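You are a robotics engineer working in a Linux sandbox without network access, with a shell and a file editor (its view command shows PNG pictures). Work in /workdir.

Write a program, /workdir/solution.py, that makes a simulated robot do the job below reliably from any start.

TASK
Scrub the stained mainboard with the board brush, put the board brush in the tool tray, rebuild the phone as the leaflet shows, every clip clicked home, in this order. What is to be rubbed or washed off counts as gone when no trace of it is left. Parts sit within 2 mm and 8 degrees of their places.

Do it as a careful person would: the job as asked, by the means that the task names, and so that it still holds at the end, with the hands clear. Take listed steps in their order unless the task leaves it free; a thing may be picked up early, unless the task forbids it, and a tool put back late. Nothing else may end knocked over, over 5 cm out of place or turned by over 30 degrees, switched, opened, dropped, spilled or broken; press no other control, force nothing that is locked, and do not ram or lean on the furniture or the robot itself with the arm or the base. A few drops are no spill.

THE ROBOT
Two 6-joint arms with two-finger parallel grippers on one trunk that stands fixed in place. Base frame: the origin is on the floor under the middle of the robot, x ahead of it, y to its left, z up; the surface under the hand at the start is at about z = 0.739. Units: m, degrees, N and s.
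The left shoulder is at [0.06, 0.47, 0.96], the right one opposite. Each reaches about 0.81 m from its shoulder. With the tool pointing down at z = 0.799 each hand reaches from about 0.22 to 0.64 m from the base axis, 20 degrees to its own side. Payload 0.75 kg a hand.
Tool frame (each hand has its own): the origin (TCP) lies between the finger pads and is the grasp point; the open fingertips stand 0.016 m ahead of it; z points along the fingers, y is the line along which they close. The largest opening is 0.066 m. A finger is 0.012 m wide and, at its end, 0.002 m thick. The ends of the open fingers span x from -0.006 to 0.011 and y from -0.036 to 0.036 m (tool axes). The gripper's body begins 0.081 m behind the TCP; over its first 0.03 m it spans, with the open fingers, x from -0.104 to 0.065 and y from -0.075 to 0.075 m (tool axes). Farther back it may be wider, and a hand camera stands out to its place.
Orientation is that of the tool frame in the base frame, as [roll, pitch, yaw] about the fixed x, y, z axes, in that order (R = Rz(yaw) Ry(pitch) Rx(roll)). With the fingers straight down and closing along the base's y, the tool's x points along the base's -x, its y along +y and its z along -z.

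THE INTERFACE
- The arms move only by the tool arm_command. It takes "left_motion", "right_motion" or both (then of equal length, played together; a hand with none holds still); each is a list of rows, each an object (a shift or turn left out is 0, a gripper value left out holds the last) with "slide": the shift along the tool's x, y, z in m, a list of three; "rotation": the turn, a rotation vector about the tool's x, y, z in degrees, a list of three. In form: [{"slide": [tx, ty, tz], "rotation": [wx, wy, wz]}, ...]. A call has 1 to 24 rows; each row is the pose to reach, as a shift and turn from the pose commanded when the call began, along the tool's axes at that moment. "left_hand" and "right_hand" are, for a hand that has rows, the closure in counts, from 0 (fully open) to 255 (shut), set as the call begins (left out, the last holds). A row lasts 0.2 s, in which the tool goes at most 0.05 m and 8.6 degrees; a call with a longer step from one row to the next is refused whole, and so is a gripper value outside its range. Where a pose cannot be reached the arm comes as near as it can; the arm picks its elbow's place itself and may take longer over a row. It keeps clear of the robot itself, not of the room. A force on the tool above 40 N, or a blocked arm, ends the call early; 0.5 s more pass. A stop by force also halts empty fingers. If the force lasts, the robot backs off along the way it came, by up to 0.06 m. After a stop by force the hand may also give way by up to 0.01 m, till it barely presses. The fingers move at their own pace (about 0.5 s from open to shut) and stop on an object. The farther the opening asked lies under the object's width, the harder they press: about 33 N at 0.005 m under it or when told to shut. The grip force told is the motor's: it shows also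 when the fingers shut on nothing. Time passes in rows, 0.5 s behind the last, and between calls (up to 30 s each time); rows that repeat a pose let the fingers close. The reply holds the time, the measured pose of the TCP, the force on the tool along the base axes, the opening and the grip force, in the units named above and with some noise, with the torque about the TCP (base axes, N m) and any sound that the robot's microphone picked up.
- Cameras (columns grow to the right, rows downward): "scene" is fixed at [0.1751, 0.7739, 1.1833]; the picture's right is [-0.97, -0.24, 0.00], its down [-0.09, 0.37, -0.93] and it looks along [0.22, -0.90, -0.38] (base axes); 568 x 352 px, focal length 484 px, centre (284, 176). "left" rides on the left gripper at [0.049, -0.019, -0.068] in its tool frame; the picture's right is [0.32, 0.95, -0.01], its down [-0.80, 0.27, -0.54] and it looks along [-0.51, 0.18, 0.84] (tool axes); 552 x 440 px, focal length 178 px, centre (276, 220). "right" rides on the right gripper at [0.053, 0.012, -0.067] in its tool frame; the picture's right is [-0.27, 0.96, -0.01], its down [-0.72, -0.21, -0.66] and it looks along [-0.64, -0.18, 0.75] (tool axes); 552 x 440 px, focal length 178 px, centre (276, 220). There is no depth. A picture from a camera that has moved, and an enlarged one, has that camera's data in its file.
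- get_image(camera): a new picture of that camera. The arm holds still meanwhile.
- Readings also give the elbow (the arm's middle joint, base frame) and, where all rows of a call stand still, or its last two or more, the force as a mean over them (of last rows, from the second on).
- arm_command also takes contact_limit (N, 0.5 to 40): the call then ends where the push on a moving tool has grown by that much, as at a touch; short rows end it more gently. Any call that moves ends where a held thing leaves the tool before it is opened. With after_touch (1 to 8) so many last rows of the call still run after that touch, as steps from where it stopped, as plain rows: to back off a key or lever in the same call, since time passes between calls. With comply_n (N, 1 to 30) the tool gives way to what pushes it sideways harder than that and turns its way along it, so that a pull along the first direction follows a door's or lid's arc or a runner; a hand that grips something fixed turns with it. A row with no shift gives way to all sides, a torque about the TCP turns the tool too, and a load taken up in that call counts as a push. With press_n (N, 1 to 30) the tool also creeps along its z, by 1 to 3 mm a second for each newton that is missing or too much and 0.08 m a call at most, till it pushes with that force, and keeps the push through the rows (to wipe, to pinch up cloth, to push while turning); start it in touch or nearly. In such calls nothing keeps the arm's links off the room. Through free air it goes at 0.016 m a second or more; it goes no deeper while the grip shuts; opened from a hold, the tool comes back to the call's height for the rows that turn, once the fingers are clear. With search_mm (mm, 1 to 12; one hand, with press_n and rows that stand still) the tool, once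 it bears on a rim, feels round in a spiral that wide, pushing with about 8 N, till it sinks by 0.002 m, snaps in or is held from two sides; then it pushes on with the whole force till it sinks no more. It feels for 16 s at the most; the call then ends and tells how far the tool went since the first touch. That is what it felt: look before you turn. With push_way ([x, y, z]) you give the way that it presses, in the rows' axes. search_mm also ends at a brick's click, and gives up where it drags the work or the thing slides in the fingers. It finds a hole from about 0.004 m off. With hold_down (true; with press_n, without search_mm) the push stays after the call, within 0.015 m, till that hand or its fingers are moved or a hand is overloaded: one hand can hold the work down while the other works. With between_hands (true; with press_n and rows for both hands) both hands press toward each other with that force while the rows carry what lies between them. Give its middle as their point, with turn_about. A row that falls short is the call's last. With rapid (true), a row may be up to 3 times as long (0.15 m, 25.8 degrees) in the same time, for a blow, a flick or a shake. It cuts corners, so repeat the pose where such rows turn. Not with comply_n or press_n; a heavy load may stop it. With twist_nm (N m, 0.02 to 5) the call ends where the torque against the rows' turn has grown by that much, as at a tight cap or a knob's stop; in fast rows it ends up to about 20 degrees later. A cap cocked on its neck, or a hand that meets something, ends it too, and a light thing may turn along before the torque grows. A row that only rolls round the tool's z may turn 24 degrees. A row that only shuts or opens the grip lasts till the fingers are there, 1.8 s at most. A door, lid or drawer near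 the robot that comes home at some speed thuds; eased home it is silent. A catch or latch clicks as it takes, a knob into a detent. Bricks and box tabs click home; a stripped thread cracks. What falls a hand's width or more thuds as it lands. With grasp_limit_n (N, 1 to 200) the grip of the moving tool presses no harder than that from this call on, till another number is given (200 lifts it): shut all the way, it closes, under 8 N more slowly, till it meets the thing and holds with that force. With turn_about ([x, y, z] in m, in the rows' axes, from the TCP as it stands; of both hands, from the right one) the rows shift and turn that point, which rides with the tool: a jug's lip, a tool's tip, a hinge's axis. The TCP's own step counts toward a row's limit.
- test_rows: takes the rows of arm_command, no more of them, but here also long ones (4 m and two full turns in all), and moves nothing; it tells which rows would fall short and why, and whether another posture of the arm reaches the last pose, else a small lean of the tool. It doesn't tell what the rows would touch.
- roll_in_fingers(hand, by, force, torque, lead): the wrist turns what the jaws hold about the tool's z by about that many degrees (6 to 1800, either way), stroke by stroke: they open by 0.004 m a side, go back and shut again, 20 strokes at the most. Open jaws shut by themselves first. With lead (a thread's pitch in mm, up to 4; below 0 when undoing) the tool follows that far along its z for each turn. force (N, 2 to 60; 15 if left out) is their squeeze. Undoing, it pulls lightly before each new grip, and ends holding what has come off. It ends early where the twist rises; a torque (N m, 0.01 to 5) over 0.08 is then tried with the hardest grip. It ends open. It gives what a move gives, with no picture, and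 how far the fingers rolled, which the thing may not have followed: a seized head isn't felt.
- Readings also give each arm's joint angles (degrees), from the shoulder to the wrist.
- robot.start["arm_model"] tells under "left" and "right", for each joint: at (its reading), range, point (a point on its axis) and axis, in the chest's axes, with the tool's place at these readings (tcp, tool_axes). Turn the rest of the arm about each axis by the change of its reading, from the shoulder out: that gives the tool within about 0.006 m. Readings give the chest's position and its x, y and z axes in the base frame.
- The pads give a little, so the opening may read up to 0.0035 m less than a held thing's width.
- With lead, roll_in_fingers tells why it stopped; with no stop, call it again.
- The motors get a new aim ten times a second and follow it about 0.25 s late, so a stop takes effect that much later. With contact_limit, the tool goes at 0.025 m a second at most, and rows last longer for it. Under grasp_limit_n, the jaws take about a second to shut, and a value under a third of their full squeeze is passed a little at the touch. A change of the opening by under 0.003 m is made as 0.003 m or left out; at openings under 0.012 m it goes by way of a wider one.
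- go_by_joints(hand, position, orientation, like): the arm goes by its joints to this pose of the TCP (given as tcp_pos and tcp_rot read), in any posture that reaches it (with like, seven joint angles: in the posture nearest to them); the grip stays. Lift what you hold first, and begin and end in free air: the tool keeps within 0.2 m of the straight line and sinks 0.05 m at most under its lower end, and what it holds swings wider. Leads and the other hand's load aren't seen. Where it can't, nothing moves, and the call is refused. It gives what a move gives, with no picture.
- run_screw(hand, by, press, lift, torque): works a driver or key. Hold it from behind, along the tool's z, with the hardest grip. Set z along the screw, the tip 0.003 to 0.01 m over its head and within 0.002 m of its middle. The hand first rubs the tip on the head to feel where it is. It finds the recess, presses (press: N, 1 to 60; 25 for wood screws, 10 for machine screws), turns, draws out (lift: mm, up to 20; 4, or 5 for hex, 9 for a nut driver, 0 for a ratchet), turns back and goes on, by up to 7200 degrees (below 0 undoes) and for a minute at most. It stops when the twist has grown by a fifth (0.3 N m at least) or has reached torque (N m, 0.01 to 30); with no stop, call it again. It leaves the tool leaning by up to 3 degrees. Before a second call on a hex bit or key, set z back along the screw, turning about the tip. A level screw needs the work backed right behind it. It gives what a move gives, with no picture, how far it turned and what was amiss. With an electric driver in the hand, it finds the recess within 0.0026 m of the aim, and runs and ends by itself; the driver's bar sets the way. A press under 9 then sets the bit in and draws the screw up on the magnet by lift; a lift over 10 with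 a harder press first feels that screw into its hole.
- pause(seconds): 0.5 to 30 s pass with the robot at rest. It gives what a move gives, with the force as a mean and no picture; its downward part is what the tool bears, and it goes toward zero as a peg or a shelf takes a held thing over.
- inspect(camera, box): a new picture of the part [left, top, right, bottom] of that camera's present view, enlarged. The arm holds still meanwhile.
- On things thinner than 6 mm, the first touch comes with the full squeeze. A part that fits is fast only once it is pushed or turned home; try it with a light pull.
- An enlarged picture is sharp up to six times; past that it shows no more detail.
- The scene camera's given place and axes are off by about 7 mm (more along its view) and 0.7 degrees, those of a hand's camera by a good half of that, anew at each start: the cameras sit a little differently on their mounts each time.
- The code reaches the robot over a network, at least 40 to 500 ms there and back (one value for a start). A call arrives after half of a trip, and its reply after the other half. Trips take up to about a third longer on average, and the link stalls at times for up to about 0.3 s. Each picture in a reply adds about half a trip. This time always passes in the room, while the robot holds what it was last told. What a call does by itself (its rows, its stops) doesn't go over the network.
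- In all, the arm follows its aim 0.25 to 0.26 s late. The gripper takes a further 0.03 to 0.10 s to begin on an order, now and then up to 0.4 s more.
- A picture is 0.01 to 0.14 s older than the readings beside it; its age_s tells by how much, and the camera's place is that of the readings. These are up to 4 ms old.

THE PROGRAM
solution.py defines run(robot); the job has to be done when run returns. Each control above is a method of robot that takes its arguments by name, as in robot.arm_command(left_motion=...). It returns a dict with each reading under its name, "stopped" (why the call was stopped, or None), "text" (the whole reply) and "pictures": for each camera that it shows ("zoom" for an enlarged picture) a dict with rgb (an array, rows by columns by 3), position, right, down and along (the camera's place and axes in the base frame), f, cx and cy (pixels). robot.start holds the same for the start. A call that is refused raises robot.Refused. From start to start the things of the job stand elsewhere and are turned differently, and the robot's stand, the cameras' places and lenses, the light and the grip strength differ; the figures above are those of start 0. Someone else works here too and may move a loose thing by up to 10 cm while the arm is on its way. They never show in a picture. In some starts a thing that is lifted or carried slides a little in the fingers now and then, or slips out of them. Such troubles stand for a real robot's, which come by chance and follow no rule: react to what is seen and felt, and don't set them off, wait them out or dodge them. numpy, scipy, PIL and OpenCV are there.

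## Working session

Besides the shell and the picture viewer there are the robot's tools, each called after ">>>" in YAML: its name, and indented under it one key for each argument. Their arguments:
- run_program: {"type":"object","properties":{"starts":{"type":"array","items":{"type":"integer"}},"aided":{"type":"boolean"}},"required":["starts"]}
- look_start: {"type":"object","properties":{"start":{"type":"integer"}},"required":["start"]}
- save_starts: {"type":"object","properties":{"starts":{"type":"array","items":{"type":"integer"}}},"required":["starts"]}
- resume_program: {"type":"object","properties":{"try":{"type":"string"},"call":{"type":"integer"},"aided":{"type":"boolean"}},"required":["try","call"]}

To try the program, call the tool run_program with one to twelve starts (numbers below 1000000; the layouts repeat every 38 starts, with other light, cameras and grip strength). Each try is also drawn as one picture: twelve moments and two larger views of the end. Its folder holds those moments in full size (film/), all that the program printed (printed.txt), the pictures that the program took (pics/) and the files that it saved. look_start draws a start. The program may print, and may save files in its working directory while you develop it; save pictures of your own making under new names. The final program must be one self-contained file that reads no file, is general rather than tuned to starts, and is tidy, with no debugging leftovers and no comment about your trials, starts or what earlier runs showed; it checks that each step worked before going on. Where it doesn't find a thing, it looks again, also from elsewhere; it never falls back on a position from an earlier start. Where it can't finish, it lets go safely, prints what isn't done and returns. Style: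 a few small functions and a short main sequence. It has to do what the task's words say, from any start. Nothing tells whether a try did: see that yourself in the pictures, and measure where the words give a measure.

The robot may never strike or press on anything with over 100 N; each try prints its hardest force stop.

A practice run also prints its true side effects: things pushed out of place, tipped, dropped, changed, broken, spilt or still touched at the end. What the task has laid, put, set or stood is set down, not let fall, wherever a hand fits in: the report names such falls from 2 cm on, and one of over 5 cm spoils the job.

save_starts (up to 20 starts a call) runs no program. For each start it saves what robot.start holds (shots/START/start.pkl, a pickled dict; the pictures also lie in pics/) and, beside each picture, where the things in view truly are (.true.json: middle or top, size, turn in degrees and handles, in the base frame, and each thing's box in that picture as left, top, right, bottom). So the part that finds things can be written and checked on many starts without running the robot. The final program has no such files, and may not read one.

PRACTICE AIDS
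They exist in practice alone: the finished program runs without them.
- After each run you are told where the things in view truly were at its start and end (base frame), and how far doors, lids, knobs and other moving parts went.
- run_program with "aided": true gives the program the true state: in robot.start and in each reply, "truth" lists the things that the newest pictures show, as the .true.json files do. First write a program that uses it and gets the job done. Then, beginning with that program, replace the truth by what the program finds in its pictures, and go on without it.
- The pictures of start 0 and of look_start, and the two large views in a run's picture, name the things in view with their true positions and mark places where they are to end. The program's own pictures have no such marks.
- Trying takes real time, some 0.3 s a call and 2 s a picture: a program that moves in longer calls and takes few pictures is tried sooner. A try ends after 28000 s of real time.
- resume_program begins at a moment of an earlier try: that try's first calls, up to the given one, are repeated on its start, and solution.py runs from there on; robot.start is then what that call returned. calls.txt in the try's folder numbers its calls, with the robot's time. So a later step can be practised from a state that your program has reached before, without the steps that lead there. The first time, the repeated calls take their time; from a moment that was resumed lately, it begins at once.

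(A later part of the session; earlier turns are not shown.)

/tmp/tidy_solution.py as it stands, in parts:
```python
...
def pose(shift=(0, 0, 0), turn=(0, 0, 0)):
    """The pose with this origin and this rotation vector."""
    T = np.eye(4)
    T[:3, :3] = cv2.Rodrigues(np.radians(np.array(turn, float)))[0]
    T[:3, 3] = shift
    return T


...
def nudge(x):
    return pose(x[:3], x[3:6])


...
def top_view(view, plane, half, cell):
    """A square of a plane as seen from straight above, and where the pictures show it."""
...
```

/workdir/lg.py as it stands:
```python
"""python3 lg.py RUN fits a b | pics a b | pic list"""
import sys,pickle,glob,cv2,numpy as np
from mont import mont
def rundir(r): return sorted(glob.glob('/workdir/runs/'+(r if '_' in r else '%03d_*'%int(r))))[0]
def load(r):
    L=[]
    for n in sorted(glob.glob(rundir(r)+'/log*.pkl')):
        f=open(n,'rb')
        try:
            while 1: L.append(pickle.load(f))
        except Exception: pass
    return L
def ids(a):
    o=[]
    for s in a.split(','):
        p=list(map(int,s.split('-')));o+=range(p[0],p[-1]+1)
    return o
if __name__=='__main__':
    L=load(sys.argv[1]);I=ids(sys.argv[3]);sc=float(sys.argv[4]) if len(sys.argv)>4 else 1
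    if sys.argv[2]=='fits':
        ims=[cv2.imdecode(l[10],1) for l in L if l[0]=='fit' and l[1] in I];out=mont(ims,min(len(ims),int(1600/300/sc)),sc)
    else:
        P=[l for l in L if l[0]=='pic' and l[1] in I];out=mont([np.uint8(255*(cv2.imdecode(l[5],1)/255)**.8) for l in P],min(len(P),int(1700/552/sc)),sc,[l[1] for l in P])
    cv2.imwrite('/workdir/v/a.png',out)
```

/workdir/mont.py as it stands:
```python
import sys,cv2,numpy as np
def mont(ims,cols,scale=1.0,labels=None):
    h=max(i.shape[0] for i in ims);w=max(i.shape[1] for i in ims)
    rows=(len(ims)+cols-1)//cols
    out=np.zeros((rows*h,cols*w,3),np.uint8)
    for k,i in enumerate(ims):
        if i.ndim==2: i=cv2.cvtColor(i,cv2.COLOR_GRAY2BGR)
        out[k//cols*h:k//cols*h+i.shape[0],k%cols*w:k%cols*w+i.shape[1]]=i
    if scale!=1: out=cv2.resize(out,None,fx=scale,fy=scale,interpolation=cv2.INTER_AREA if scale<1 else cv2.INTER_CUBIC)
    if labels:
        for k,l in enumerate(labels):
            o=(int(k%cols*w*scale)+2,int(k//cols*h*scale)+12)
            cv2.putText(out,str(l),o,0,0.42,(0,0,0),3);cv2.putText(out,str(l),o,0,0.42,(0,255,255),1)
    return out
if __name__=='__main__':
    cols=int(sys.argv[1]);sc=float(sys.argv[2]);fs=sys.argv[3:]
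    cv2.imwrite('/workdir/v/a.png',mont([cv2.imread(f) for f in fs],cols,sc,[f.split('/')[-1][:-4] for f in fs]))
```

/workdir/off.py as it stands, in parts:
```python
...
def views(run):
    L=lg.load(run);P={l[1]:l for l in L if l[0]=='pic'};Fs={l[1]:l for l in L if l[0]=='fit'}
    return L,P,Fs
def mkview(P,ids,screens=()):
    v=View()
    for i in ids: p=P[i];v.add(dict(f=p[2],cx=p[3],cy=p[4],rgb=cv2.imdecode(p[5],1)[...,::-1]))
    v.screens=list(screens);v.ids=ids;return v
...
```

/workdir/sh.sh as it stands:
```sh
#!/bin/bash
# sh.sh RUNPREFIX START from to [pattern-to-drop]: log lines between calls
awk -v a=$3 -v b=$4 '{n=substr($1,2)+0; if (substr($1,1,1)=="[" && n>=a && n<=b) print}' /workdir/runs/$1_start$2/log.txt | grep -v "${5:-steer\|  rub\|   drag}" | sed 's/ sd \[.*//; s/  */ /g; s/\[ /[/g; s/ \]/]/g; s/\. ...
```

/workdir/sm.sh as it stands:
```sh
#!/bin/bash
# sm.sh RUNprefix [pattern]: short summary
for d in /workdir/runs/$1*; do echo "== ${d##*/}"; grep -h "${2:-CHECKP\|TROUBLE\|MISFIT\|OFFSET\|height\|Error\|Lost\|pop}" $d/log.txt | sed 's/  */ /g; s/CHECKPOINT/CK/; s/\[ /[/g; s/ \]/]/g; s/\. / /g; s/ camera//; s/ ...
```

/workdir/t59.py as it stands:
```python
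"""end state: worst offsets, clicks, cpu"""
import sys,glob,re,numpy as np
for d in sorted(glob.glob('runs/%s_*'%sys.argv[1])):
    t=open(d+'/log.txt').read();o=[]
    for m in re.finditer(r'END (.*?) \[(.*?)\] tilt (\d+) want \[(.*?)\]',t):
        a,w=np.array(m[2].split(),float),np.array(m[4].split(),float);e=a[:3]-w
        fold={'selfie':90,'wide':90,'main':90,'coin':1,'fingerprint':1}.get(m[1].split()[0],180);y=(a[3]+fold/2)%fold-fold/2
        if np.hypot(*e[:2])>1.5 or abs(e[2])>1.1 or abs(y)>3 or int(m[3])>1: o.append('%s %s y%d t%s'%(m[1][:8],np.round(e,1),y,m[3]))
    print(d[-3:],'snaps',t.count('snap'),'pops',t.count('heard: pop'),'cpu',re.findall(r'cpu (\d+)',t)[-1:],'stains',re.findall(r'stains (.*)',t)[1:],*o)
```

```bash
cd /workdir; W=100 ./sm.sh 049 "TROUBLE\|FAILED\|TIME" | cut -c1-1500; timeout 100 python3 t59.py 049
```

```text
== 049_start420
[572 929s] TROUBLE stopped in row 4 (right hand): the held thing left the tool; the commanded pose i
[587 950s] TROUBLE the coin motor is not at its seat
[697 1171s] TROUBLE the coin motor is not where it was
[829 1403s] TROUBLE the fingers missed the coin motor
[990 1717s] TROUBLE the fingers missed the coin motor
[1055 1796s] TROUBLE the fingers missed the coin motor
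[1115 1871s] TROUBLE the fingers missed the coin motor
[1180 1953s] TROUBLE stopped in row 4 (right hand): the held thing left the tool; the commanded pose
[1242 2032s] TROUBLE the fingers missed the coin motor
[1301 2110s] TROUBLE the fingers missed the coin motor
[1358 2187s] TROUBLE stopped in row 4 (right hand): the held thing left the tool; the commanded pose
[1423 2272s] TROUBLE the fingers missed the coin motor
[1475 2344s] TROUBLE the fingers missed the coin motor
[1712 2672s] TROUBLE stopped in row 23 (right hand): the held thing left the tool; the commanded pos
[1747 2725s] TROUBLE the fingers missed the earpiece
[1785 2780s] TROUBLE the fingers missed the earpiece
[2915 4435s] TROUBLE stopped in row 22 (right hand): the held thing left the tool; the commanded pos
[2956 4497s] TROUBLE stopped in row 2 (right hand): the force on the tool passed its limit at 89 N (
[2957 4499s] TROUBLE the board shield left the tool
== 049_start424
[378 574s] TROUBLE stopped in row 15 (left hand): the held thing left the tool; the commanded pose i
[431 655s] TROUBLE the board brush is not where it was
== 049_start426
== 049_start429
[345 529s] TROUBLE stopped in row 4 (left hand): the held thing left the tool; the commanded pose is
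[2070 2912s] TROUBLE stopped in row 7 (right hand): the force on the tool passed its limit at 40 N (
== 049_start432
[1549 2239s] TROUBLE the charging board is not where it was
[2333 3305s] TROUBLE the link ribbon does not go home
[2873 4060s] TROUBLE stopped in row 10 (right hand): the held thing left the tool; the commanded pos
== 049_start434
[334 462s] TROUBLE the board brush is not where it was
== 049_start436
[241 321s] TROUBLE the board brush is not where it was
[980 1562s] TROUBLE the wide is not where it was
[1202 1888s] TROUBLE the fingers do not get over the main
[1264 1968s] TROUBLE the fingers do not get over the main
[1331 2054s] TROUBLE the fingers do not get over the main
[1433 2173s] TROUBLE the fingers do not get round the main
[1498 2257s] TROUBLE the fingers do not get over the main
[1564 2345s] TROUBLE the fingers do not get over the main
[1630 2434s] TROUBLE the fingers do not get over the main
[2316 3380s] TROUBLE no arm can carry the flat battery to its place
[2332 3408s] TROUBLE no arm can carry the flat battery to its place
[2348 3435s] TROUBLE no arm can carry the flat battery to its place
[2364 3461s] TROUBLE no arm can carry the flat battery to its place
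[2380 3489s] TROUBLE no arm can carry the flat battery to its place
[2396 3517s] TROUBLE no arm can carry the flat battery to its place
[2412 3544s] TROUBLE no arm can carry the flat battery to its place
[2428 3571s] TROUBLE no arm can carry the flat battery to its place
[2444 3598s] TROUBLE no arm can carry the flat battery to its place
[2460 3625s] TROUBLE no arm can carry the flat battery to its place
[2476 3652s] TROUBLE no arm can carry the flat battery to its place
[2492 3679s] TROUBLE no arm can carry the flat battery to its place
[2508 3706s] TROUBLE no arm can carry the flat battery to its place
[2524 3734s] TROUBLE no arm can carry the flat battery to its place
[2540 3761s] TROUBLE no arm can carry the flat battery to its place
[2556 3789s] TROUBLE no arm can carry the flat battery to its place
[2572 3816s] TROUBLE no arm can carry the flat battery to its place
[2588 3843s] TROUBLE no arm can carry the flat battery to its place
[2604 3870s] TROUBLE no arm can carry the flat battery to its place
[2620 3897s] TROUBLE no arm can carry the flat battery to its place
[2620 3897s] FAILED flat battery no arm can carry the flat battery to its place
[3343 4963s] TROUBLE the fingers missed the back cover
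[3423 5062s] TROUBLE the fingers missed the back cover
[3497 5156s] TROUBLE stopped in row 9 (right hand): the held thing left the tool; the commanded pose
== 049_start437
== 049_start441
[460 589s] TROUBLE stopped in row 4 (left hand): the held thing left the tool; the commanded pose is
[2275 2879s] TROUBLE the fingers missed the back cover
== 049_start442
[1526 2720s] FAILED main the main camera is nowhere to be seen
== 049_start443
[1738 2813s] TROUBLE the board shield is not where it was
== 049_start445
[229 233s] TROUBLE stopped in row 8 (left hand): the held thing left the tool; the commanded pose is
[1609 1971s] TROUBLE the charging board is not where it was
[1988 2437s] TROUBLE stopped in row 14 (right hand): the held thing left the tool; the commanded pos
[2444 3027s] TROUBLE the board shield does not come away freely
[2582 3227s] TROUBLE the board shield is not where it was
[3045 3843s] TROUBLE the fingers missed the board shield
[3534 4521s] TROUBLE the board shield is not where it was
[3660 4700s] TROUBLE the board shield does not come away freely
 if time.time() - c.t0 > getattr(c, 'cap', 5700): raise KeyError('TIME CAP')
KeyError: 'TIME CAP'
420 snaps 9 pops 0 cpu ['590'] stains ['[0, 0]']
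424 snaps 9 pops 0 cpu ['477'] stains ['[0, 0]'] coin mot [-0.2  1.5 -0.4] y0 t0 earpiece [-0.9  1.  -0.4] y2 t18 board sh [-0.4  0.9 -1.2] y0 t0
426 snaps 9 pops 0 cpu ['235'] stains ['[0, 0]'] camera b [-1.4 -0.9 -0.4] y1 t0
429 snaps 9 pops 0 cpu ['417'] stains ['[0, 0]'] board sh [ 0.1  0.4 -1.2] y-2 t0
432 snaps 9 pops 0 cpu ['323'] stains ['[0, 0]'] charging [ 1.1  1.2 -0.4] y0 t0 board sh [ 0.5 -0.5 -1.2] y-1 t0
434 snaps 9 pops 0 cpu ['322'] stains ['[0, 0]'] board sh [-0.5 -0.2 -1.2] y4 t0 camera b [-0.6 -0.2 -0.4] y7 t0
436 snaps 9 pops 0 cpu ['661'] stains ['[0, 0]'] selfie c [ 0.4  0.  -0.4] y-4 t0 flat bat [113.4 181.1  -9.4] y51 t0 camera b [-0.1  1.  -0.4] y5 t0
437 snaps 9 pops 0 cpu ['407'] stains ['[0, 0]']
441 snaps 9 pops 0 cpu ['461'] stains ['[0, 0]'] board sh [-0.4  0.4 -1.2] y1 t0
442 snaps 8 pops 0 cpu ['818'] stains ['[0, 0]'] main cam [-353.6  -13.2  -23.4] y-17 t0 flat bat [ 1.1  1.2 -0.4] y0 t0
443 snaps 9 pops 0 cpu ['249'] stains ['[0, 0]']
445 snaps 5 pops 0 cpu ['304'] stains ['[0, 0]']
```

```bash
cd /workdir; W=200 ./sh.sh 049 420 2900 2990 "steer"; cat t102.py; timeout 100 python3 t102.py 049_start420 2948 2960
```

```text
[2903] FEEL board shield -0.42 lean -0 right [1.4 0 4.1]
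[2907] fit 442 r board shield q 0.77 s 0.6 [0.18 0.09 0.15 -0.03 -0.06 0.04]
[2911] before [0.19 -0.49 -0.35 0.12 0.35 0.2] low -1.36 [-2 -0.5 -2.4]
[2912] SHUT board shield 31.8 of 32.4
[2913] fit 443 r board shield held q 0.78 s 1.3 [-0.12 0.73 0.15 0.14 -0.04 0.06]
[2914] rose 20.7
[2915] TEXT ['stopped in row 22 (right hand): the held thing left the tool; the commanded pose is now the measured one']
[2915] TROUBLE stopped in row 22 (right hand): the held thing left the tool; the commanded pose is now the measured one
[2924] INSPECT 444 board shield h78 score 1.58 like 2 [327.3 -257.6 1.8] off 22 tilt 1 yaw 81 true [324 -259.] 0 81.0
[2924] plan board shield right direct [-189 0 0.] [36 0 -0.] 32.4 cost 0.8
[2933] fit 445 r board shield q 0.82 s 2.8 [0.78 0.45 -1.4 0.38 0.9 0.34]
[2936] fit 446 r board shield q 0.84 s 3.1 [-0.64 -0.44 0.2 -0.23 -0.32 -0.34]
[2940] fit 447 r board shield q 0.83 s 1.5 [0.42 0.92 -0.99 -0.02 -0.05 0.04]
[2945] FEEL board shield -0.33 lean 0 right [-1 -0.7 3.5]
[2947] fit 448 r board shield q 0.83 s 0.7 [0.18 0.47 -0.45 -0.02 -0.03 0.01]
[2953] before [0.6 0.03 -0.78 -0.13 -0.2 0.05] low 0.90 [1 -0.3 3.7]
[2954] SHUT board shield 31.8 of 32.4
[2955] fit 449 r board shield held q 0.79 s 0.9 [0.07 -0.22 0.64 -0.08 -0.27 -0.08]
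[2956] TEXT ['stopped in row 2 (right hand): the force on the tool passed its limit at 89 N (the readings are from after the stop); the commanded pose is now the measured one']
[2956] TROUBLE stopped in row 2 (right hand): the force on the tool passed its limit at 89 N (the readings are from after the stop); the commanded pose is now the measured one
[2957] TROUBLE the board shield left the tool
[2967] INSPECT 450 board shield h78 score 1.57 like 2 [327.5 -256.9 1.8] off 4 tilt 1 yaw 82 true [325 -259.] 0 81.0
[2967] plan board shield right direct [-188 20 0.] [36 20 -0.] 32.4 cost 2.5
[2976] fit 451 r board shield q 0.79 s 1.5 [0.45 1.66 -2.08 0.29 0.26 0.16]
[2979] fit 452 r board shield q 0.76 s 3.0 [-0.67 -0.73 0.44 -0.29 0.27 -0.31]
[2983] fit 453 r board shield q 0.77 s 1.6 [0.58 0.5 -0.21 0.06 0.02 0.19]
[2986] FEEL board shield -0.29 lean 20 right [-0.1 0.9 6.1]
[2988] fit 454 r board shield q 0.77 s 0.7 [-0.02 0.27 0.11 0 0.01 0.04]
[2988] before [1.45 0.34 -0.48 0.16 0.44 0.12] low 0.13 [0.3 0 2.1]
[2989] SHUT board shield 31.8 of 32.4
[2990] fit 455 r board shield held q 0.65 s 1.7 [0.22 0.81 -0.06 -0.61 -0.62 -0.51]
from off import *
import sys
L=lg.load(sys.argv[1]);a,b=map(int,sys.argv[2:4])
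for m in L:
    if m[0]=='move' and a<=m[1]<=b: print(m[1],'q',np.round(m[4][[1,2,4]],1),'c-q',np.round((m[3]-m[4])[:5],1),np.round(apply(m[6],TIP),1),'F',np.round(m[5]),'%.0f'%m[9])
2948 q [ 24.1 122.6  33.8] c-q [ 0.1 -1.4 -0.2  0.1  0.4] [ 333.8 -255.9  744.9] F [ 6.  3. -5.] 39
2949 q [ 24.2 122.6  34.1] c-q [ 0.1 -0.3 -0.2  0.   0.3] [ 332.7 -257.1  744.4] F [-1.  0.  3.] 39
2950 q [ 24.3 122.6  34.5] c-q [ 0.1 -0.4 -0.2  0.1 -0.1] [ 331.  -258.2  743.5] F [-2. -3.  3.] 39
2951 q [ 24.3 122.6  33.8] c-q [ 0.1 -1.  -0.2 -0.   0.3] [ 333.2 -256.5  743.5] F [ 5.  3. -2.] 39
2952 q [ 24.3 122.6  34.2] c-q [ 0.  -0.8 -0.2  0.3  0.3] [ 332.3 -257.6  743.6] F [ 2.  1. -2.] 39
2953 q [ 24.4 122.6  34.1] c-q [ 0.  -0.2 -0.1  0.2  0.1] [ 332.4 -257.8  743.1] F [ 1. -0.  4.] 39
2954 q [ 24.6 122.6  34. ] c-q [-0.  -1.2 -0.2 -0.   0.2] [ 331.9 -257.5  742. ] F [ 2.  2. -0.] 32
2956 q [ 24.1 122.4  34.2] c-q [0. 0. 0. 0. 0.] [ 334.  -255.8  745.5] F [-0. -0.  3.] 19
2957 q [ 22.2 122.1  35.9] c-q [ 0.1 -1.  -0.5  0.  -0.2] [ 335.7 -254.3  757.5] F [-0. -2. -7.] 0
2958 q [ 22.1 122.1  35.9] c-q [ 0.1 -0.9 -0.2 -0.1  0.1] [ 336.  -253.9  758.2] F [ 3.  2. -6.] 6
2959 q [ 14.9 121.   43.5] c-q [ 0.  -0.9 -0.9 -0.1  0.3] [ 337.4 -252.   805.7] F [-1. -0. -6.] 6
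```

```bash
cd /workdir; grep -n "earpiece" runs/049_start424/log.txt | grep -v "  fit" | cut -c1-200; grep -n "touch\|press\|MISFIT" runs/049_start424/log.txt | sed -n 1,20p | cut -c1-200
```

```text
223:[988 1567s] CHECKPOINT 4 earpiece cpu 313
224:[994 1576s] INSPECT 127 earpiece h280 score 1.88 like 2 [551.  255.1  13.6] off 4 tilt 1 yaw 113 true [548. 250.] 0 112.0
225:[1000 1584s] INSPECT 128 earpiece h53 score 1.89 like 2 [549.6 252.3  11.2] off 3 tilt 1 yaw 113 true [548. 250.] 0 112.0
226:[1000 1584s] plan earpiece left direct [-67.  10.   0.] [-78.  10.  -0.] 13.8 cost 1.1
231:[1019 1610s] FEEL earpiece -0.62 lean 10 left [-3.2  1.2 10.7]
235:[1026 1618s] SHUT earpiece 13.3 of 13.8
253:[1067 1666s] MISFIT 144 earpiece q 0.64 c 0.00 [ 0.  -0.  -0.1 -0.6 -3.6  0.5] [ -67.9   -7.     3.  -179. ] tilt 0
262:[1099 1713s] MISFIT 150 earpiece q 0.64 c 0.00 [ 0.  -0.  -0.  -0.7 -1.1  0.7] [ -67.9   -7.     3.  -179. ] tilt 0
794:[2823 3977s] END earpiece [ -67.9   -7.     3.  -178. ] tilt 18 want [-67.   -8.    3.4]
170:[815 1261s] MISFIT 95 selfie camera q 0.56 c 0.00 [-0.4 -0.1  0.9 -4.1  3.   0.3] [-68.    7.3   4.    0. ] tilt 0
174:[833 1286s] touch left [-0.26  0.34  1.17] height 1.15
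176:[836 1289s] press [-32.  12.  -0.] [-0.45 -0.14 -1.74] 7:-0.8/11 12:-1.5/17C 17:-1.7/22C
218:[971 1542s] MISFIT 124 coin motor q 0.46 c 0.00 [-0.7  0.1 -0.1  0.4  4.3  2.7] [ -67.4  -23.5    3.  -163. ] tilt 0
222:[987 1565s] touch left [0.12 0.22 0.03] height 0.05
253:[1067 1666s] MISFIT 144 earpiece q 0.64 c 0.00 [ 0.  -0.  -0.1 -0.6 -3.6  0.5] [ -67.9   -7.     3.  -179. ] tilt 0
257:[1082 1689s] touch left [-0.19 -0.1   0.68] height 0.69
258:[1085 1692s] press [-32.  12.  -0.] [ 0.22  0.08 -0.52] 7:-0.3/12 12:-0.4/16 17:-0.5/21
262:[1099 1713s] MISFIT 150 earpiece q 0.64 c 0.00 [ 0.  -0.  -0.  -0.7 -1.1  0.7] [ -67.9   -7.     3.  -179. ] tilt 0
266:[1121 1742s] touch left [ 0.09 -0.2   0.48] height 0.47
297:[1202 1861s] MISFIT 170 wide camera q 0.62 c 0.00 [-0.2 -0.4  1.  -1.7  0.5  0. ] [-49.3  22.8   4.   90. ] tilt 0
301:[1217 1884s] touch left [ 0.27 -0.55  1.79] height 1.77
303:[1219 1887s] press [-33.  12.  -0.] [-0.24  0.13 -1.62] 7:-1.4/10C 12:-1.6/17C
339:[1319 2020s] MISFIT 192 main camera q 0.65 c 0.00 [ 0.1 -0.5  1.  -0.7 -0.1  0.3] [-63.7  22.7   4.    0. ] tilt 0
344:[1339 2049s] touch left [-0.73 -0.19  0.6 ] height 0.60
345:[1344 2054s] press [-33.  12.   0.] [ 0.08 -0.21 -0.79] 7:-0.1/11 12:-0.3/17 17:-0.4/23 22:-0.4/28 27:-0.8/33
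379:[1455 2177s] MISFIT 213 stained mainboard q 0.72 c 0.09 [-0.2 -0.1  0.1 -0.1 -0.6  0.3] [-30.8  -0.6   3.    0. ] tilt 0
383:[1471 2199s] touch left [-0.    0.54  0.19] height 0.13
414:[1563 2317s] MISFIT 233 loudspeaker q 0.76 c 0.00 [-0.3 -0.3  1.3  0.4 -0.   0.3] [ 63.   17.3   4.  180. ] tilt 0
418:[1583 2347s] touch right [0.85 1.13 1.46] height 1.49
```

```bash
cd /workdir; grep -h -o "passed its limit at [0-9]* N" runs/04*/log.txt | sort | uniq -c; grep "TROUBLE.*passed its limit at \([5-9][0-9]\|4[5-9]\|[0-9][0-9][0-9]\)" runs/0*/log.txt | cut -c1-170; cat off.py
```

```text
     74 passed its limit at 40 N
      2 passed its limit at 41 N
      2 passed its limit at 89 N
runs/049_start420/log.txt:[2956 4497s] TROUBLE stopped in row 2 (right hand): the force on the tool passed its limit at 89 N (the readings are from after the stop); the c
"""offline helpers: rebuild views from a run's log"""
from solution import *
import lg,sys
def views(run):
    L=lg.load(run);P={l[1]:l for l in L if l[0]=='pic'};Fs={l[1]:l for l in L if l[0]=='fit'}
    return L,P,Fs
def mkview(P,ids,screens=()):
    v=View()
    for i in ids: p=P[i];v.add(dict(f=p[2],cx=p[3],cy=p[4],rgb=cv2.imdecode(p[5],1)[...,::-1]))
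    v.screens=list(screens);v.ids=ids;return v
import glob
def bench(run):
    """the bench after the survey, with its scans' pictures, and the truth"""
    L,P,Fs=views(run);sc=[l for l in L if l[0]=='scans'][0]
    b=DEBUG.restore(None,sorted(glob.glob(lg.rundir(run)+'/ck*.pkl'),key=lambda f:int(f.split('ck')[-1][:-4]))[0])[0]
    return b,P,sc[1],sc[2]
def eye_of(b,p):
    A=[a for a in b.arms if a.side==p[6]][0];return A.pose_at(p[7])@A.mount
def true_pose(b,truth,n):
    def tp(t): return pose(np.r_[(t.get('centre') or t['top'])[:2],t['foot_top_z'][0] if 'foot_top_z' in t else t['top'][2]-.004]*1000,t['yaw']*Z)
    return level(b.phone.pose)@inv(tp(truth['phone frame']))@tp(truth[n])
def ck(run,k):
    for f in sorted(glob.glob(lg.rundir(run)+'/ck*.pkl'),key=lambda f:int(f.split('ck')[-1][:-4])):
        b,kk=DEBUG.restore(None,f)
        if kk==k: return b
```

```bash
cd /workdir; cat > t103.py <<'EOF'
import pickle,glob,sys,re
run,name=sys.argv[1:3]
for f in sorted(glob.glob('runs/%s/ck*.pkl'%run),key=lambda f:int(re.findall(r'ck(\d+)',f)[0])):
    e,calls,n,npic,truth=pickle.load(open(f,'rb'))
    t=truth.get(name);print(calls,t and {k:t[k] for k in ('centre','tilt','yaw','foot_top_z')})
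EOF
timeout 100 python3 t103.py 049_start424 earpiece; grep CHECKPOINT runs/049_start424/log.txt; grep "END" runs/04[3-9]*/log.txt | grep -v "tilt [0-3] " | cut -c1-150
```

```text
168 {'centre': [0.547, 0.25, 0.753], 'tilt': 0, 'yaw': 112.0, 'foot_top_z': [0.752, 0.755]}
328 {'centre': [0.547, 0.25, 0.753], 'tilt': 0, 'yaw': 112.0, 'foot_top_z': [0.752, 0.755]}
737 {'centre': [0.548, 0.25, 0.753], 'tilt': 0, 'yaw': 112.0, 'foot_top_z': [0.752, 0.755]}
838 {'centre': [0.548, 0.25, 0.753], 'tilt': 0, 'yaw': 112.0, 'foot_top_z': [0.752, 0.755]}
988 {'centre': [0.548, 0.25, 0.753], 'tilt': 0, 'yaw': 112.0, 'foot_top_z': [0.752, 0.755]}
1122 {'centre': [0.465, 0.109, 0.763], 'tilt': 0, 'yaw': 103.0, 'foot_top_z': [0.762, 0.765]}
1221 {'centre': [0.464, 0.109, 0.765], 'tilt': 9, 'yaw': 96.0, 'foot_top_z': [0.762, 0.767]}
1346 {'centre': [0.464, 0.108, 0.765], 'tilt': 9, 'yaw': 96.0, 'foot_top_z': [0.762, 0.767]}
1472 {'centre': [0.465, 0.11, 0.764], 'tilt': 20, 'yaw': 103.0, 'foot_top_z': [0.762, 0.767]}
1588 {'centre': [0.465, 0.11, 0.764], 'tilt': 19, 'yaw': 103.0, 'foot_top_z': [0.762, 0.767]}
1722 {'centre': [0.465, 0.11, 0.764], 'tilt': 19, 'yaw': 102.0, 'foot_top_z': [0.762, 0.767]}
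1931 {'centre': [0.465, 0.11, 0.764], 'tilt': 18, 'yaw': 102.0, 'foot_top_z': [0.762, 0.767]}
2053 {'centre': [0.465, 0.11, 0.764], 'tilt': 18, 'yaw': 102.0, 'foot_top_z': [0.762, 0.767]}
2277 {'centre': [0.465, 0.109, 0.764], 'tilt': 19, 'yaw': 102.0, 'foot_top_z': [0.762, 0.767]}
2420 {'centre': [0.464, 0.109, 0.765], 'tilt': 22, 'yaw': 107.0, 'foot_top_z': [0.762, 0.768]}
2634 {'centre': [0.465, 0.109, 0.764], 'tilt': 18, 'yaw': 104.0, 'foot_top_z': [0.762, 0.767]}
2823 {'centre': [0.465, 0.109, 0.764], 'tilt': 18, 'yaw': 104.0, 'foot_top_z': [0.762, 0.767]}
[168 176s] CHECKPOINT 0 stained mainboard cpu 23
[328 505s] CHECKPOINT 1 board brush cpu 46
[737 1153s] CHECKPOINT 2 selfie camera cpu 216
[838 1292s] CHECKPOINT 3 coin motor cpu 224
[988 1567s] CHECKPOINT 4 earpiece cpu 313
[1122 1744s] CHECKPOINT 5 wide camera cpu 321
[1221 1889s] CHECKPOINT 6 main camera cpu 342
[1346 2057s] CHECKPOINT 7 stained mainboard cpu 365
[1472 2201s] CHECKPOINT 8 loudspeaker cpu 372
[1588 2353s] CHECKPOINT 9 charging board cpu 383
[1722 2523s] CHECKPOINT 10 flat battery cpu 395
[1931 2798s] CHECKPOINT 11 link ribbon cpu 416
[2053 2958s] CHECKPOINT 12 board shield cpu 427
[2277 3260s] CHECKPOINT 13 fingerprint sensor cpu 452
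[2420 3445s] CHECKPOINT 14 back cover cpu 459
[2634 3724s] CHECKPOINT 15 camera bezel cpu 477
[2823 3977s] CHECKPOINT end
runs/043_start159/log.txt:[3191 4456s] END fingerprint sensor [-214.9 -165.6  -21.    67. ] tilt 90 want [-36.    0.    8.1]
runs/046_start276/log.txt:[2336 3216s] END coin motor [-67.3 -24.7   3.  139. ] tilt 4 want [-67.  -24.    3.4]
runs/046_start281/log.txt:[3081 3921s] END coin motor [ -67.8  -23.     3.  -151. ] tilt 5 want [-67.  -24.    3.4]
runs/047_start314/log.txt:[2667 3340s] END coin motor [-67.3 -24.7   3.  159. ] tilt 4 want [-67.  -24.    3.4]
runs/049_start424/log.txt:[2823 3977s] END earpiece [ -67.9   -7.     3.  -178. ] tilt 18 want [-67.   -8.    3.4]
```

```bash
cd /workdir; W=170 ./sh.sh 049 424 1066 1222 | grep -v "fit.*wide" | head -70; timeout 100 python3 t102.py 049_start424 1076 1088;  timeout 100 python3 t102.py 049_start424 1106 1123
```

```text
[1067] fit 143 l phone frame q 0.52 s 1.4 [-0.42 -0.07 -0.3 0.01 0.01 -0.01]
[1067] MISFIT 144 earpiece q 0.64 c 0.00 [0 -0 -0.1 -0.6 -3.6 0.5] [-67.9 -7 3 -179.] tilt 0
[1072] fit 145 l phone frame q 0.73 s 1.7 [0.44 -0.29 -0.25 -0.07 -0 -0.05]
[1076] fit 146 l phone frame q 0.66 s 3.4 [0.68 -0.3 0.4 0 -0.05 -0.03]
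[1082] touch left [-0.19 -0.1 0.68] height 0.69
[1085] press [-32 12 -0.] [0.22 0.08 -0.52] 7:-0.3/12 12:-0.4/16 17:-0.5/21
[1091] fit 147 l phone frame q 0.53 s 1.2 [-0.43 0.5 -0.22 0.04 -0.01 0.02]
[1095] fit 148 l phone frame q 0.69 s 1.6 [-0.2 0.04 0.25 0.09 0.08 0.03]
[1099] fit 149 l phone frame q 0.72 s 2.1 [-0.21 -0.2 0.45 -0.08 -0.08 -0.07]
[1099] MISFIT 150 earpiece q 0.64 c 0.00 [0 -0 -0 -0.7 -1.1 0.7] [-67.9 -7 3 -179.] tilt 0
[1103] fit 151 l phone frame q 0.73 s 1.6 [0.44 -0.29 -0.28 -0.08 0.01 -0.03]
[1107] fit 152 l phone frame q 0.65 s 2.6 [0.48 -0.17 0.37 0.04 -0.06 -0.02]
[1121] touch left [0.09 -0.2 0.48] height 0.47
[1122] CHECKPOINT 5 wide cpu 321
[1128] INSPECT 153 wide h280 score 1.58 like 2 [321.9 271.4 1.6] off 5 tilt 2 yaw -45 true [318 267.] 0 -46.0
[1134] INSPECT 154 wide h54 score 1.53 like 2 [320.1 268.8 -0.2] off 3 tilt 3 yaw -46 true [318 267.] 0 -46.0
[1134] plan wide left direct [-46 5 0.] [12 5 -0.] 10.75 cost 0.3
[1153] FEEL wide -0.43 lean 5 left [-2.1 1.5 11.4]
[1161] before [0.11 -0.63 -0.22 0.35 -0.3 0.15] low 1.44 [-0.3 -1 0.2]
[1162] SHUT wide 10.4 of 10.8
[1165] rose 19.3
[1167] load 0.46 0.53
[1171] fit 161 l phone frame q 0.74 s 0.9 [-0.16 0.38 -0.63 -0.02 0.05 0.01]
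[1175] fit 162 l phone frame q 0.65 s 1.2 [0.09 -0.11 0.18 -0.1 -0.01 0.04]
[1180] load 0.51 0.53
[1180] fit 164 l phone frame q 0.53 s 1.3 [0.09 -0.21 0.15 0.07 0.05 -0.01]
[1188] load 0.52 0.53
[1188] fit 166 l phone frame q 0.51 s 1.3 [-0.26 -0.35 0.32 0.03 -0 0.03]
[1188] hover [0.09 0.26 3.07 -0.01 -0.87 -0.04] [-4 2.2 -0.5]
[1194] fit 167 l phone frame q 0.50 s 0.7 [-0.31 -0.2 -0.05 -0.02 0.01 0.07]
[1198] fit 168 l phone frame q 0.69 s 1.3 [0.05 0.04 0.39 0.02 -0.05 0.07]
[1202] fit 169 l phone frame q 0.64 s 3.2 [-0.26 -0.13 0.41 -0.02 -0.13 -0.15]
[1202] MISFIT 170 wide q 0.62 c 0.00 [-0.2 -0.4 1 -1.7 0.5 0.] [-49.3 22.8 4 90.] tilt 0
[1206] fit 171 l phone frame q 0.75 s 1.7 [0.45 -0.34 -0.4 -0.03 0.08 -0.01]
[1211] fit 172 l phone frame q 0.67 s 1.8 [0.17 -0.2 0.42 -0.02 -0.02 0.04]
[1217] touch left [0.27 -0.55 1.79] height 1.77
[1218] TEXT ['heard: snap']
[1219] press [-33 12 -0.] [-0.24 0.13 -1.62] 7:-1.4/10C 12:-1.6/17C
[1221] CHECKPOINT 6 main cpu 342
1077 q [47.8 65.8 55. ] c-q [ 0.  -1.4 -0.5  0.1 -0.1] [484.8  75.6 781.4] F [-4.  4. -1.] 24
1078 q [41.7 77.4 49.2] c-q [-0.2 -2.2 -0.   0.  -0. ] [473.3 108.  783.2] F [11. -9. -4.] 0
1079 q [43.1 77.6 48. ] c-q [ 0.3 -0.6  0.1 -0.  -0.3] [472.  107.9 770. ] F [ 1. -0.  3.] 0
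1080 q [43.1 77.6 47.8] c-q [ 0.  -1.3 -0.4 -0.  -0.2] [472.8 107.5 770.2] F [ 1. -0. -1.] 0
1081 q [43.5 77.7 47.3] c-q [-0.  -0.3 -0.1  0.1 -0.3] [472.3 107.6 766. ] F [-1.  2.  5.] 0
1082 q [43.5 77.7 47.3] c-q [ 0.  -0.1 -0.2  0.1 -0. ] [472.4 107.6 766. ] F [-6.  6.  6.] 0
1083 q [43.5 77.7 47.2] c-q [-0.   0.5  0.1  0.1  0.2] [472.5 107.5 765.7] F [ 3. -2. 12.] 0
1084 q [43.6 77.6 47.3] c-q [-0.   1.2  0.6  0.1  0.2] [472.6 107.5 765.6] F [-2.  3. 17.] 0
1085 q [43.6 77.7 47.2] c-q [-0.   2.   0.9  0.1  0.5] [472.6 107.5 765.4] F [-4.  3. 22.] 0
1086 q [43.6 77.5 47.4] c-q [-0.  -1.4 -0.2  0.2 -0.2] [473.1 107.3 766.2] F [ 0.  1. -1.] 0
1087 q [42.3 77.5 48.6] c-q [ 0.  -2.1 -1.   0.1  0.3] [473.3 107.5 777.9] F [ 2. -2. -6.] 0
1088 q [52.6 52.5 75.2] c-q [-0.4 -0.7 -0.7  0.   0. ] [504.1 119.1 796.9] F [-10.   7.   1.] 66
1108 q [47.5 66.3 55. ] c-q [ 0.  -1.4 -0.6  0.1 -0.3] [483.1  77.5 781.8] F [-3.  3. -1.] 24
1109 q [41.6 77.4 49.4] c-q [-0.3 -2.1 -0.1 -0.2 -0.2] [472.5 107.8 783.9] F [12. -9. -4.] 0
1110 q [43.1 77.5 48.1] c-q [ 0.2 -0.6  0.1 -0.3 -0.4] [471.4 107.7 770.3] F [ 2. -0.  3.] 0
1111 q [43.1 77.6 47.8] c-q [ 0.  -1.3 -0.5 -0.4 -0.2] [471.7 107.4 769.9] F [-1.  0. -1.] 0
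1112 q [43.1 77.6 47.8] c-q [ 0.  -1.6 -0.4  0.1 -0.3] [472.6 108.6 769.8] F [-0. -0. -2.] 0
1113 q [43.1 77.6 47.7] c-q [-0.  -1.3 -0.4 -0.3 -0.3] [471.8 106.9 769.9] F [ 2. -1. -1.] 0
1114 q [43.1 77.6 47.6] c-q [ 0.  -1.5 -0.4 -0.5 -0.1] [472.3 106.6 770.1] F [ 2. -2. -2.] 0
1115 q [43.1 77.6 48. ] c-q [ 0.  -1.3 -0.4  0.1 -0.3] [472.4 108.9 769.8] F [-4.  3. -0.] 0
1116 q [43.1 77.6 47.9] c-q [-0.  -1.1 -0.4  0.3 -0.5] [472.5 108.8 769.8] F [-4.  4.  1.] 0
1117 q [43.1 77.6 47.9] c-q [ 0.  -1.3 -0.4  0.3 -0.5] [472.5 108.8 769.8] F [-5.  5. -0.] 0
1118 q [43.1 77.6 47.5] c-q [ 0.  -1.5 -0.4 -0.4 -0.1] [472.4 106.3 770.1] F [ 4. -4. -2.] 0
1119 q [43.1 77.6 47.7] c-q [-0.  -1.4 -0.4 -0.  -0.1] [472.9 107.9 769.8] F [ 1. -1. -1.] 0
1120 q [43.5 77.7 47.2] c-q [-0.  -0.4 -0.1 -0.  -0.3] [472.6 107.8 766. ] F [-3.  3.  6.] 0
1121 q [43.5 77.7 47.1] c-q [ 0.  -0.1 -0.2 -0.   0.1] [472.8 107.6 766. ] F [ 1. -1.  7.] 0
1122 q [42.3 77.5 48.5] c-q [ 0.  -2.2 -0.8  0.1 -0. ] [473.5 107.6 778.1] F [ 2. -2. -6.] 0
1123 q [-4.8 97.8 87.4] c-q [-0.4 -1.1 -1.3 -0.   0.3] [ 379.7  381.2 1029.9] F [ 0. -1. -6.] 66
```

```bash
cd /workdir; cat mf.py; cat > t104.py <<'EOF'
# t104.py RUN x y half id,id..: top views about a point of the phone in the phone fits with those numbers
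from off import *
L,P,F=views(sys.argv[1]);x,y,half=map(float,sys.argv[2:5]);out=[]
for k in map(int,sys.argv[5].split(',')):
    f=F[k];v=mkview(P,f[3]);T=f[5]@nudge(f[7])
    im,_=top_view(v,T@pose([x,y,6]),half,half/150)
    im=np.uint8(255*((im[...,::-1]-12).clip(0,255)/255)**.7).copy();cv2.putText(im,str(k),(2,12),0,.45,(0,255,255));out.append(im)
out+=[0*out[0]]*(-len(out)%4)
cv2.imwrite('v/a.png',np.vstack([np.hstack(out[i:i+4]) for i in range(0,len(out),4)]))
EOF
timeout 100 python3 t104.py 049_start424 -64 -4 22 149,151,152,161,162,167,168,171
```

```text
"""montage of fit pictures from several runs: python3 mf.py RUN scale start:ids ..."""
import sys,cv2,lg,numpy as np
from mont import mont
ims=[];sc=float(sys.argv[2])
for a in sys.argv[3:]:
    s,i=a.split(':');I=lg.ids(i)
    for l in lg.load('%s_start%s'%(sys.argv[1],s)):
        if l[0]=='fit' and l[1] in I:
            im=cv2.imdecode(l[10],1);ims.append(im[:150] if not im[150:].any() else im)
cv2.imwrite('v/a.png',mont(ims,min(len(ims),int(1600/300/sc)),sc))
```

View /workdir/v/a.png

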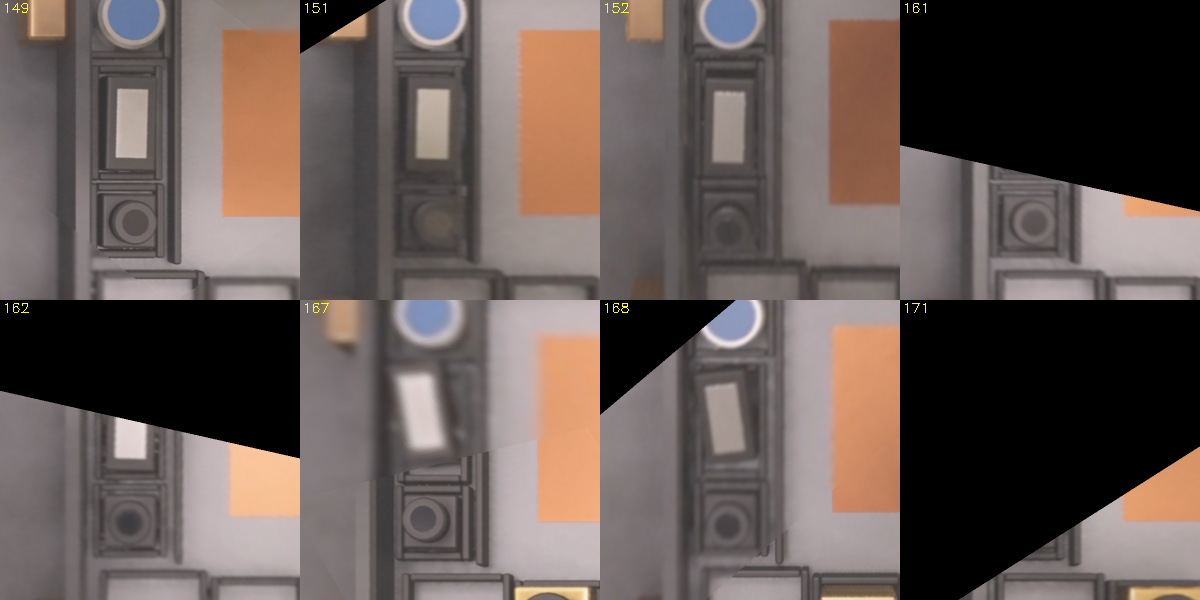

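```bash
cd /workdir; timeout 100 python3 t102.py 049_start424 1176 1193; timeout 100 python3 t104.py 049_start424 -58 4 32 162,164,166,167,168,169,189,190; grep -n "^11[789][0-9]\b" runs/049_start424/calls.txt | cut -c1-160 | sed -n 5,26p
```

```text
1176 q [54.3 52.3 70.7] c-q [ 0.3 -0.9 -0.4 -0.2 -0.3] [500.3  97.6 781.7] F [-14.  13.   1.] 10
1177 q [55.3 53.1 69.1] c-q [-0.2 -0.7  0.  -0.3 -0.3] [499.8  98.7 768.4] F [-1.  0.  3.] 10
1181 q [55.8 52.9 68.5] c-q [-0.  -0.8 -0.2 -0.3 -0.1] [500.9  97.6 764.4] F [ 1. -0.  2.] 10
1182 q [55.5 53.2 68.6] c-q [ 0.  -2.4 -0.7 -0.1  0.2] [501.   99.  765.9] F [11. -8. -6.] 10
1183 q [55.5 53.4 68. ] c-q [-0.  -1.5 -0.7  0.2  0.3] [501.4  98.3 765. ] F [ 5. -3. -2.] 10
1184 q [55.5 53.4 68.4] c-q [-0.  -2.5 -0.4  0.1 -0. ] [500.4  99.1 765. ] F [ 4. -3. -4.] 10
1185 q [55.5 53.2 68.6] c-q [-0.  -2.6 -0.2  0.1 -0.5] [500.9  98.7 766.5] F [-2.  2. -4.] 10
1186 q [55.4 53.2 68.6] c-q [ 0.  -1.6 -0.4 -0.  -0.2] [500.9  98.6 766.5] F [-4.  2. -0.] 10
1189 q [55.5 52.8 69. ] c-q [ 0.  -1.6 -0.1 -0.  -0.6] [501.   98.4 767.8] F [-3.  3.  1.] 15
1190 q [54.1 52.5 70.5] c-q [ 0.  -2.5 -1.   0.   0.3] [501.7  98.2 783.3] F [ 2. -2. -6.] 15
1191 q [55.1 46.3 73.5] c-q [-0.2 -2.3 -0.5 -0.3  0.3] [535.7 110.5 805. ] F [ 19. -13.  -2.] 66
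1174:1174 1829.6 s inspect
1175:1175 1829.9 s inspect
1176:1176 1832.3 s arm_command
1177:1177 1833.8 s arm_command
1178:1178 1835.0 s pause
1179:1179 1835.2 s inspect
1180:1180 1835.4 s inspect
1181:1181 1836.7 s arm_command
1182:1182 1837.6 s arm_command
1183:1183 1838.5 s arm_command
1184:1184 1839.4 s arm_command
1185:1185 1840.2 s arm_command
1186:1186 1841.1 s arm_command
1187:1187 1841.3 s inspect
1188:1188 1841.6 s inspect
1189:1189 1843.4 s arm_command
1190:1190 1845.1 s arm_command
1191:1191 1848.1 s arm_command
1192:1192 1849.2 s pause
1193:1193 1849.5 s inspect
1194:1194 1849.7 s inspect
1195:1195 1854.6 s arm_command
```

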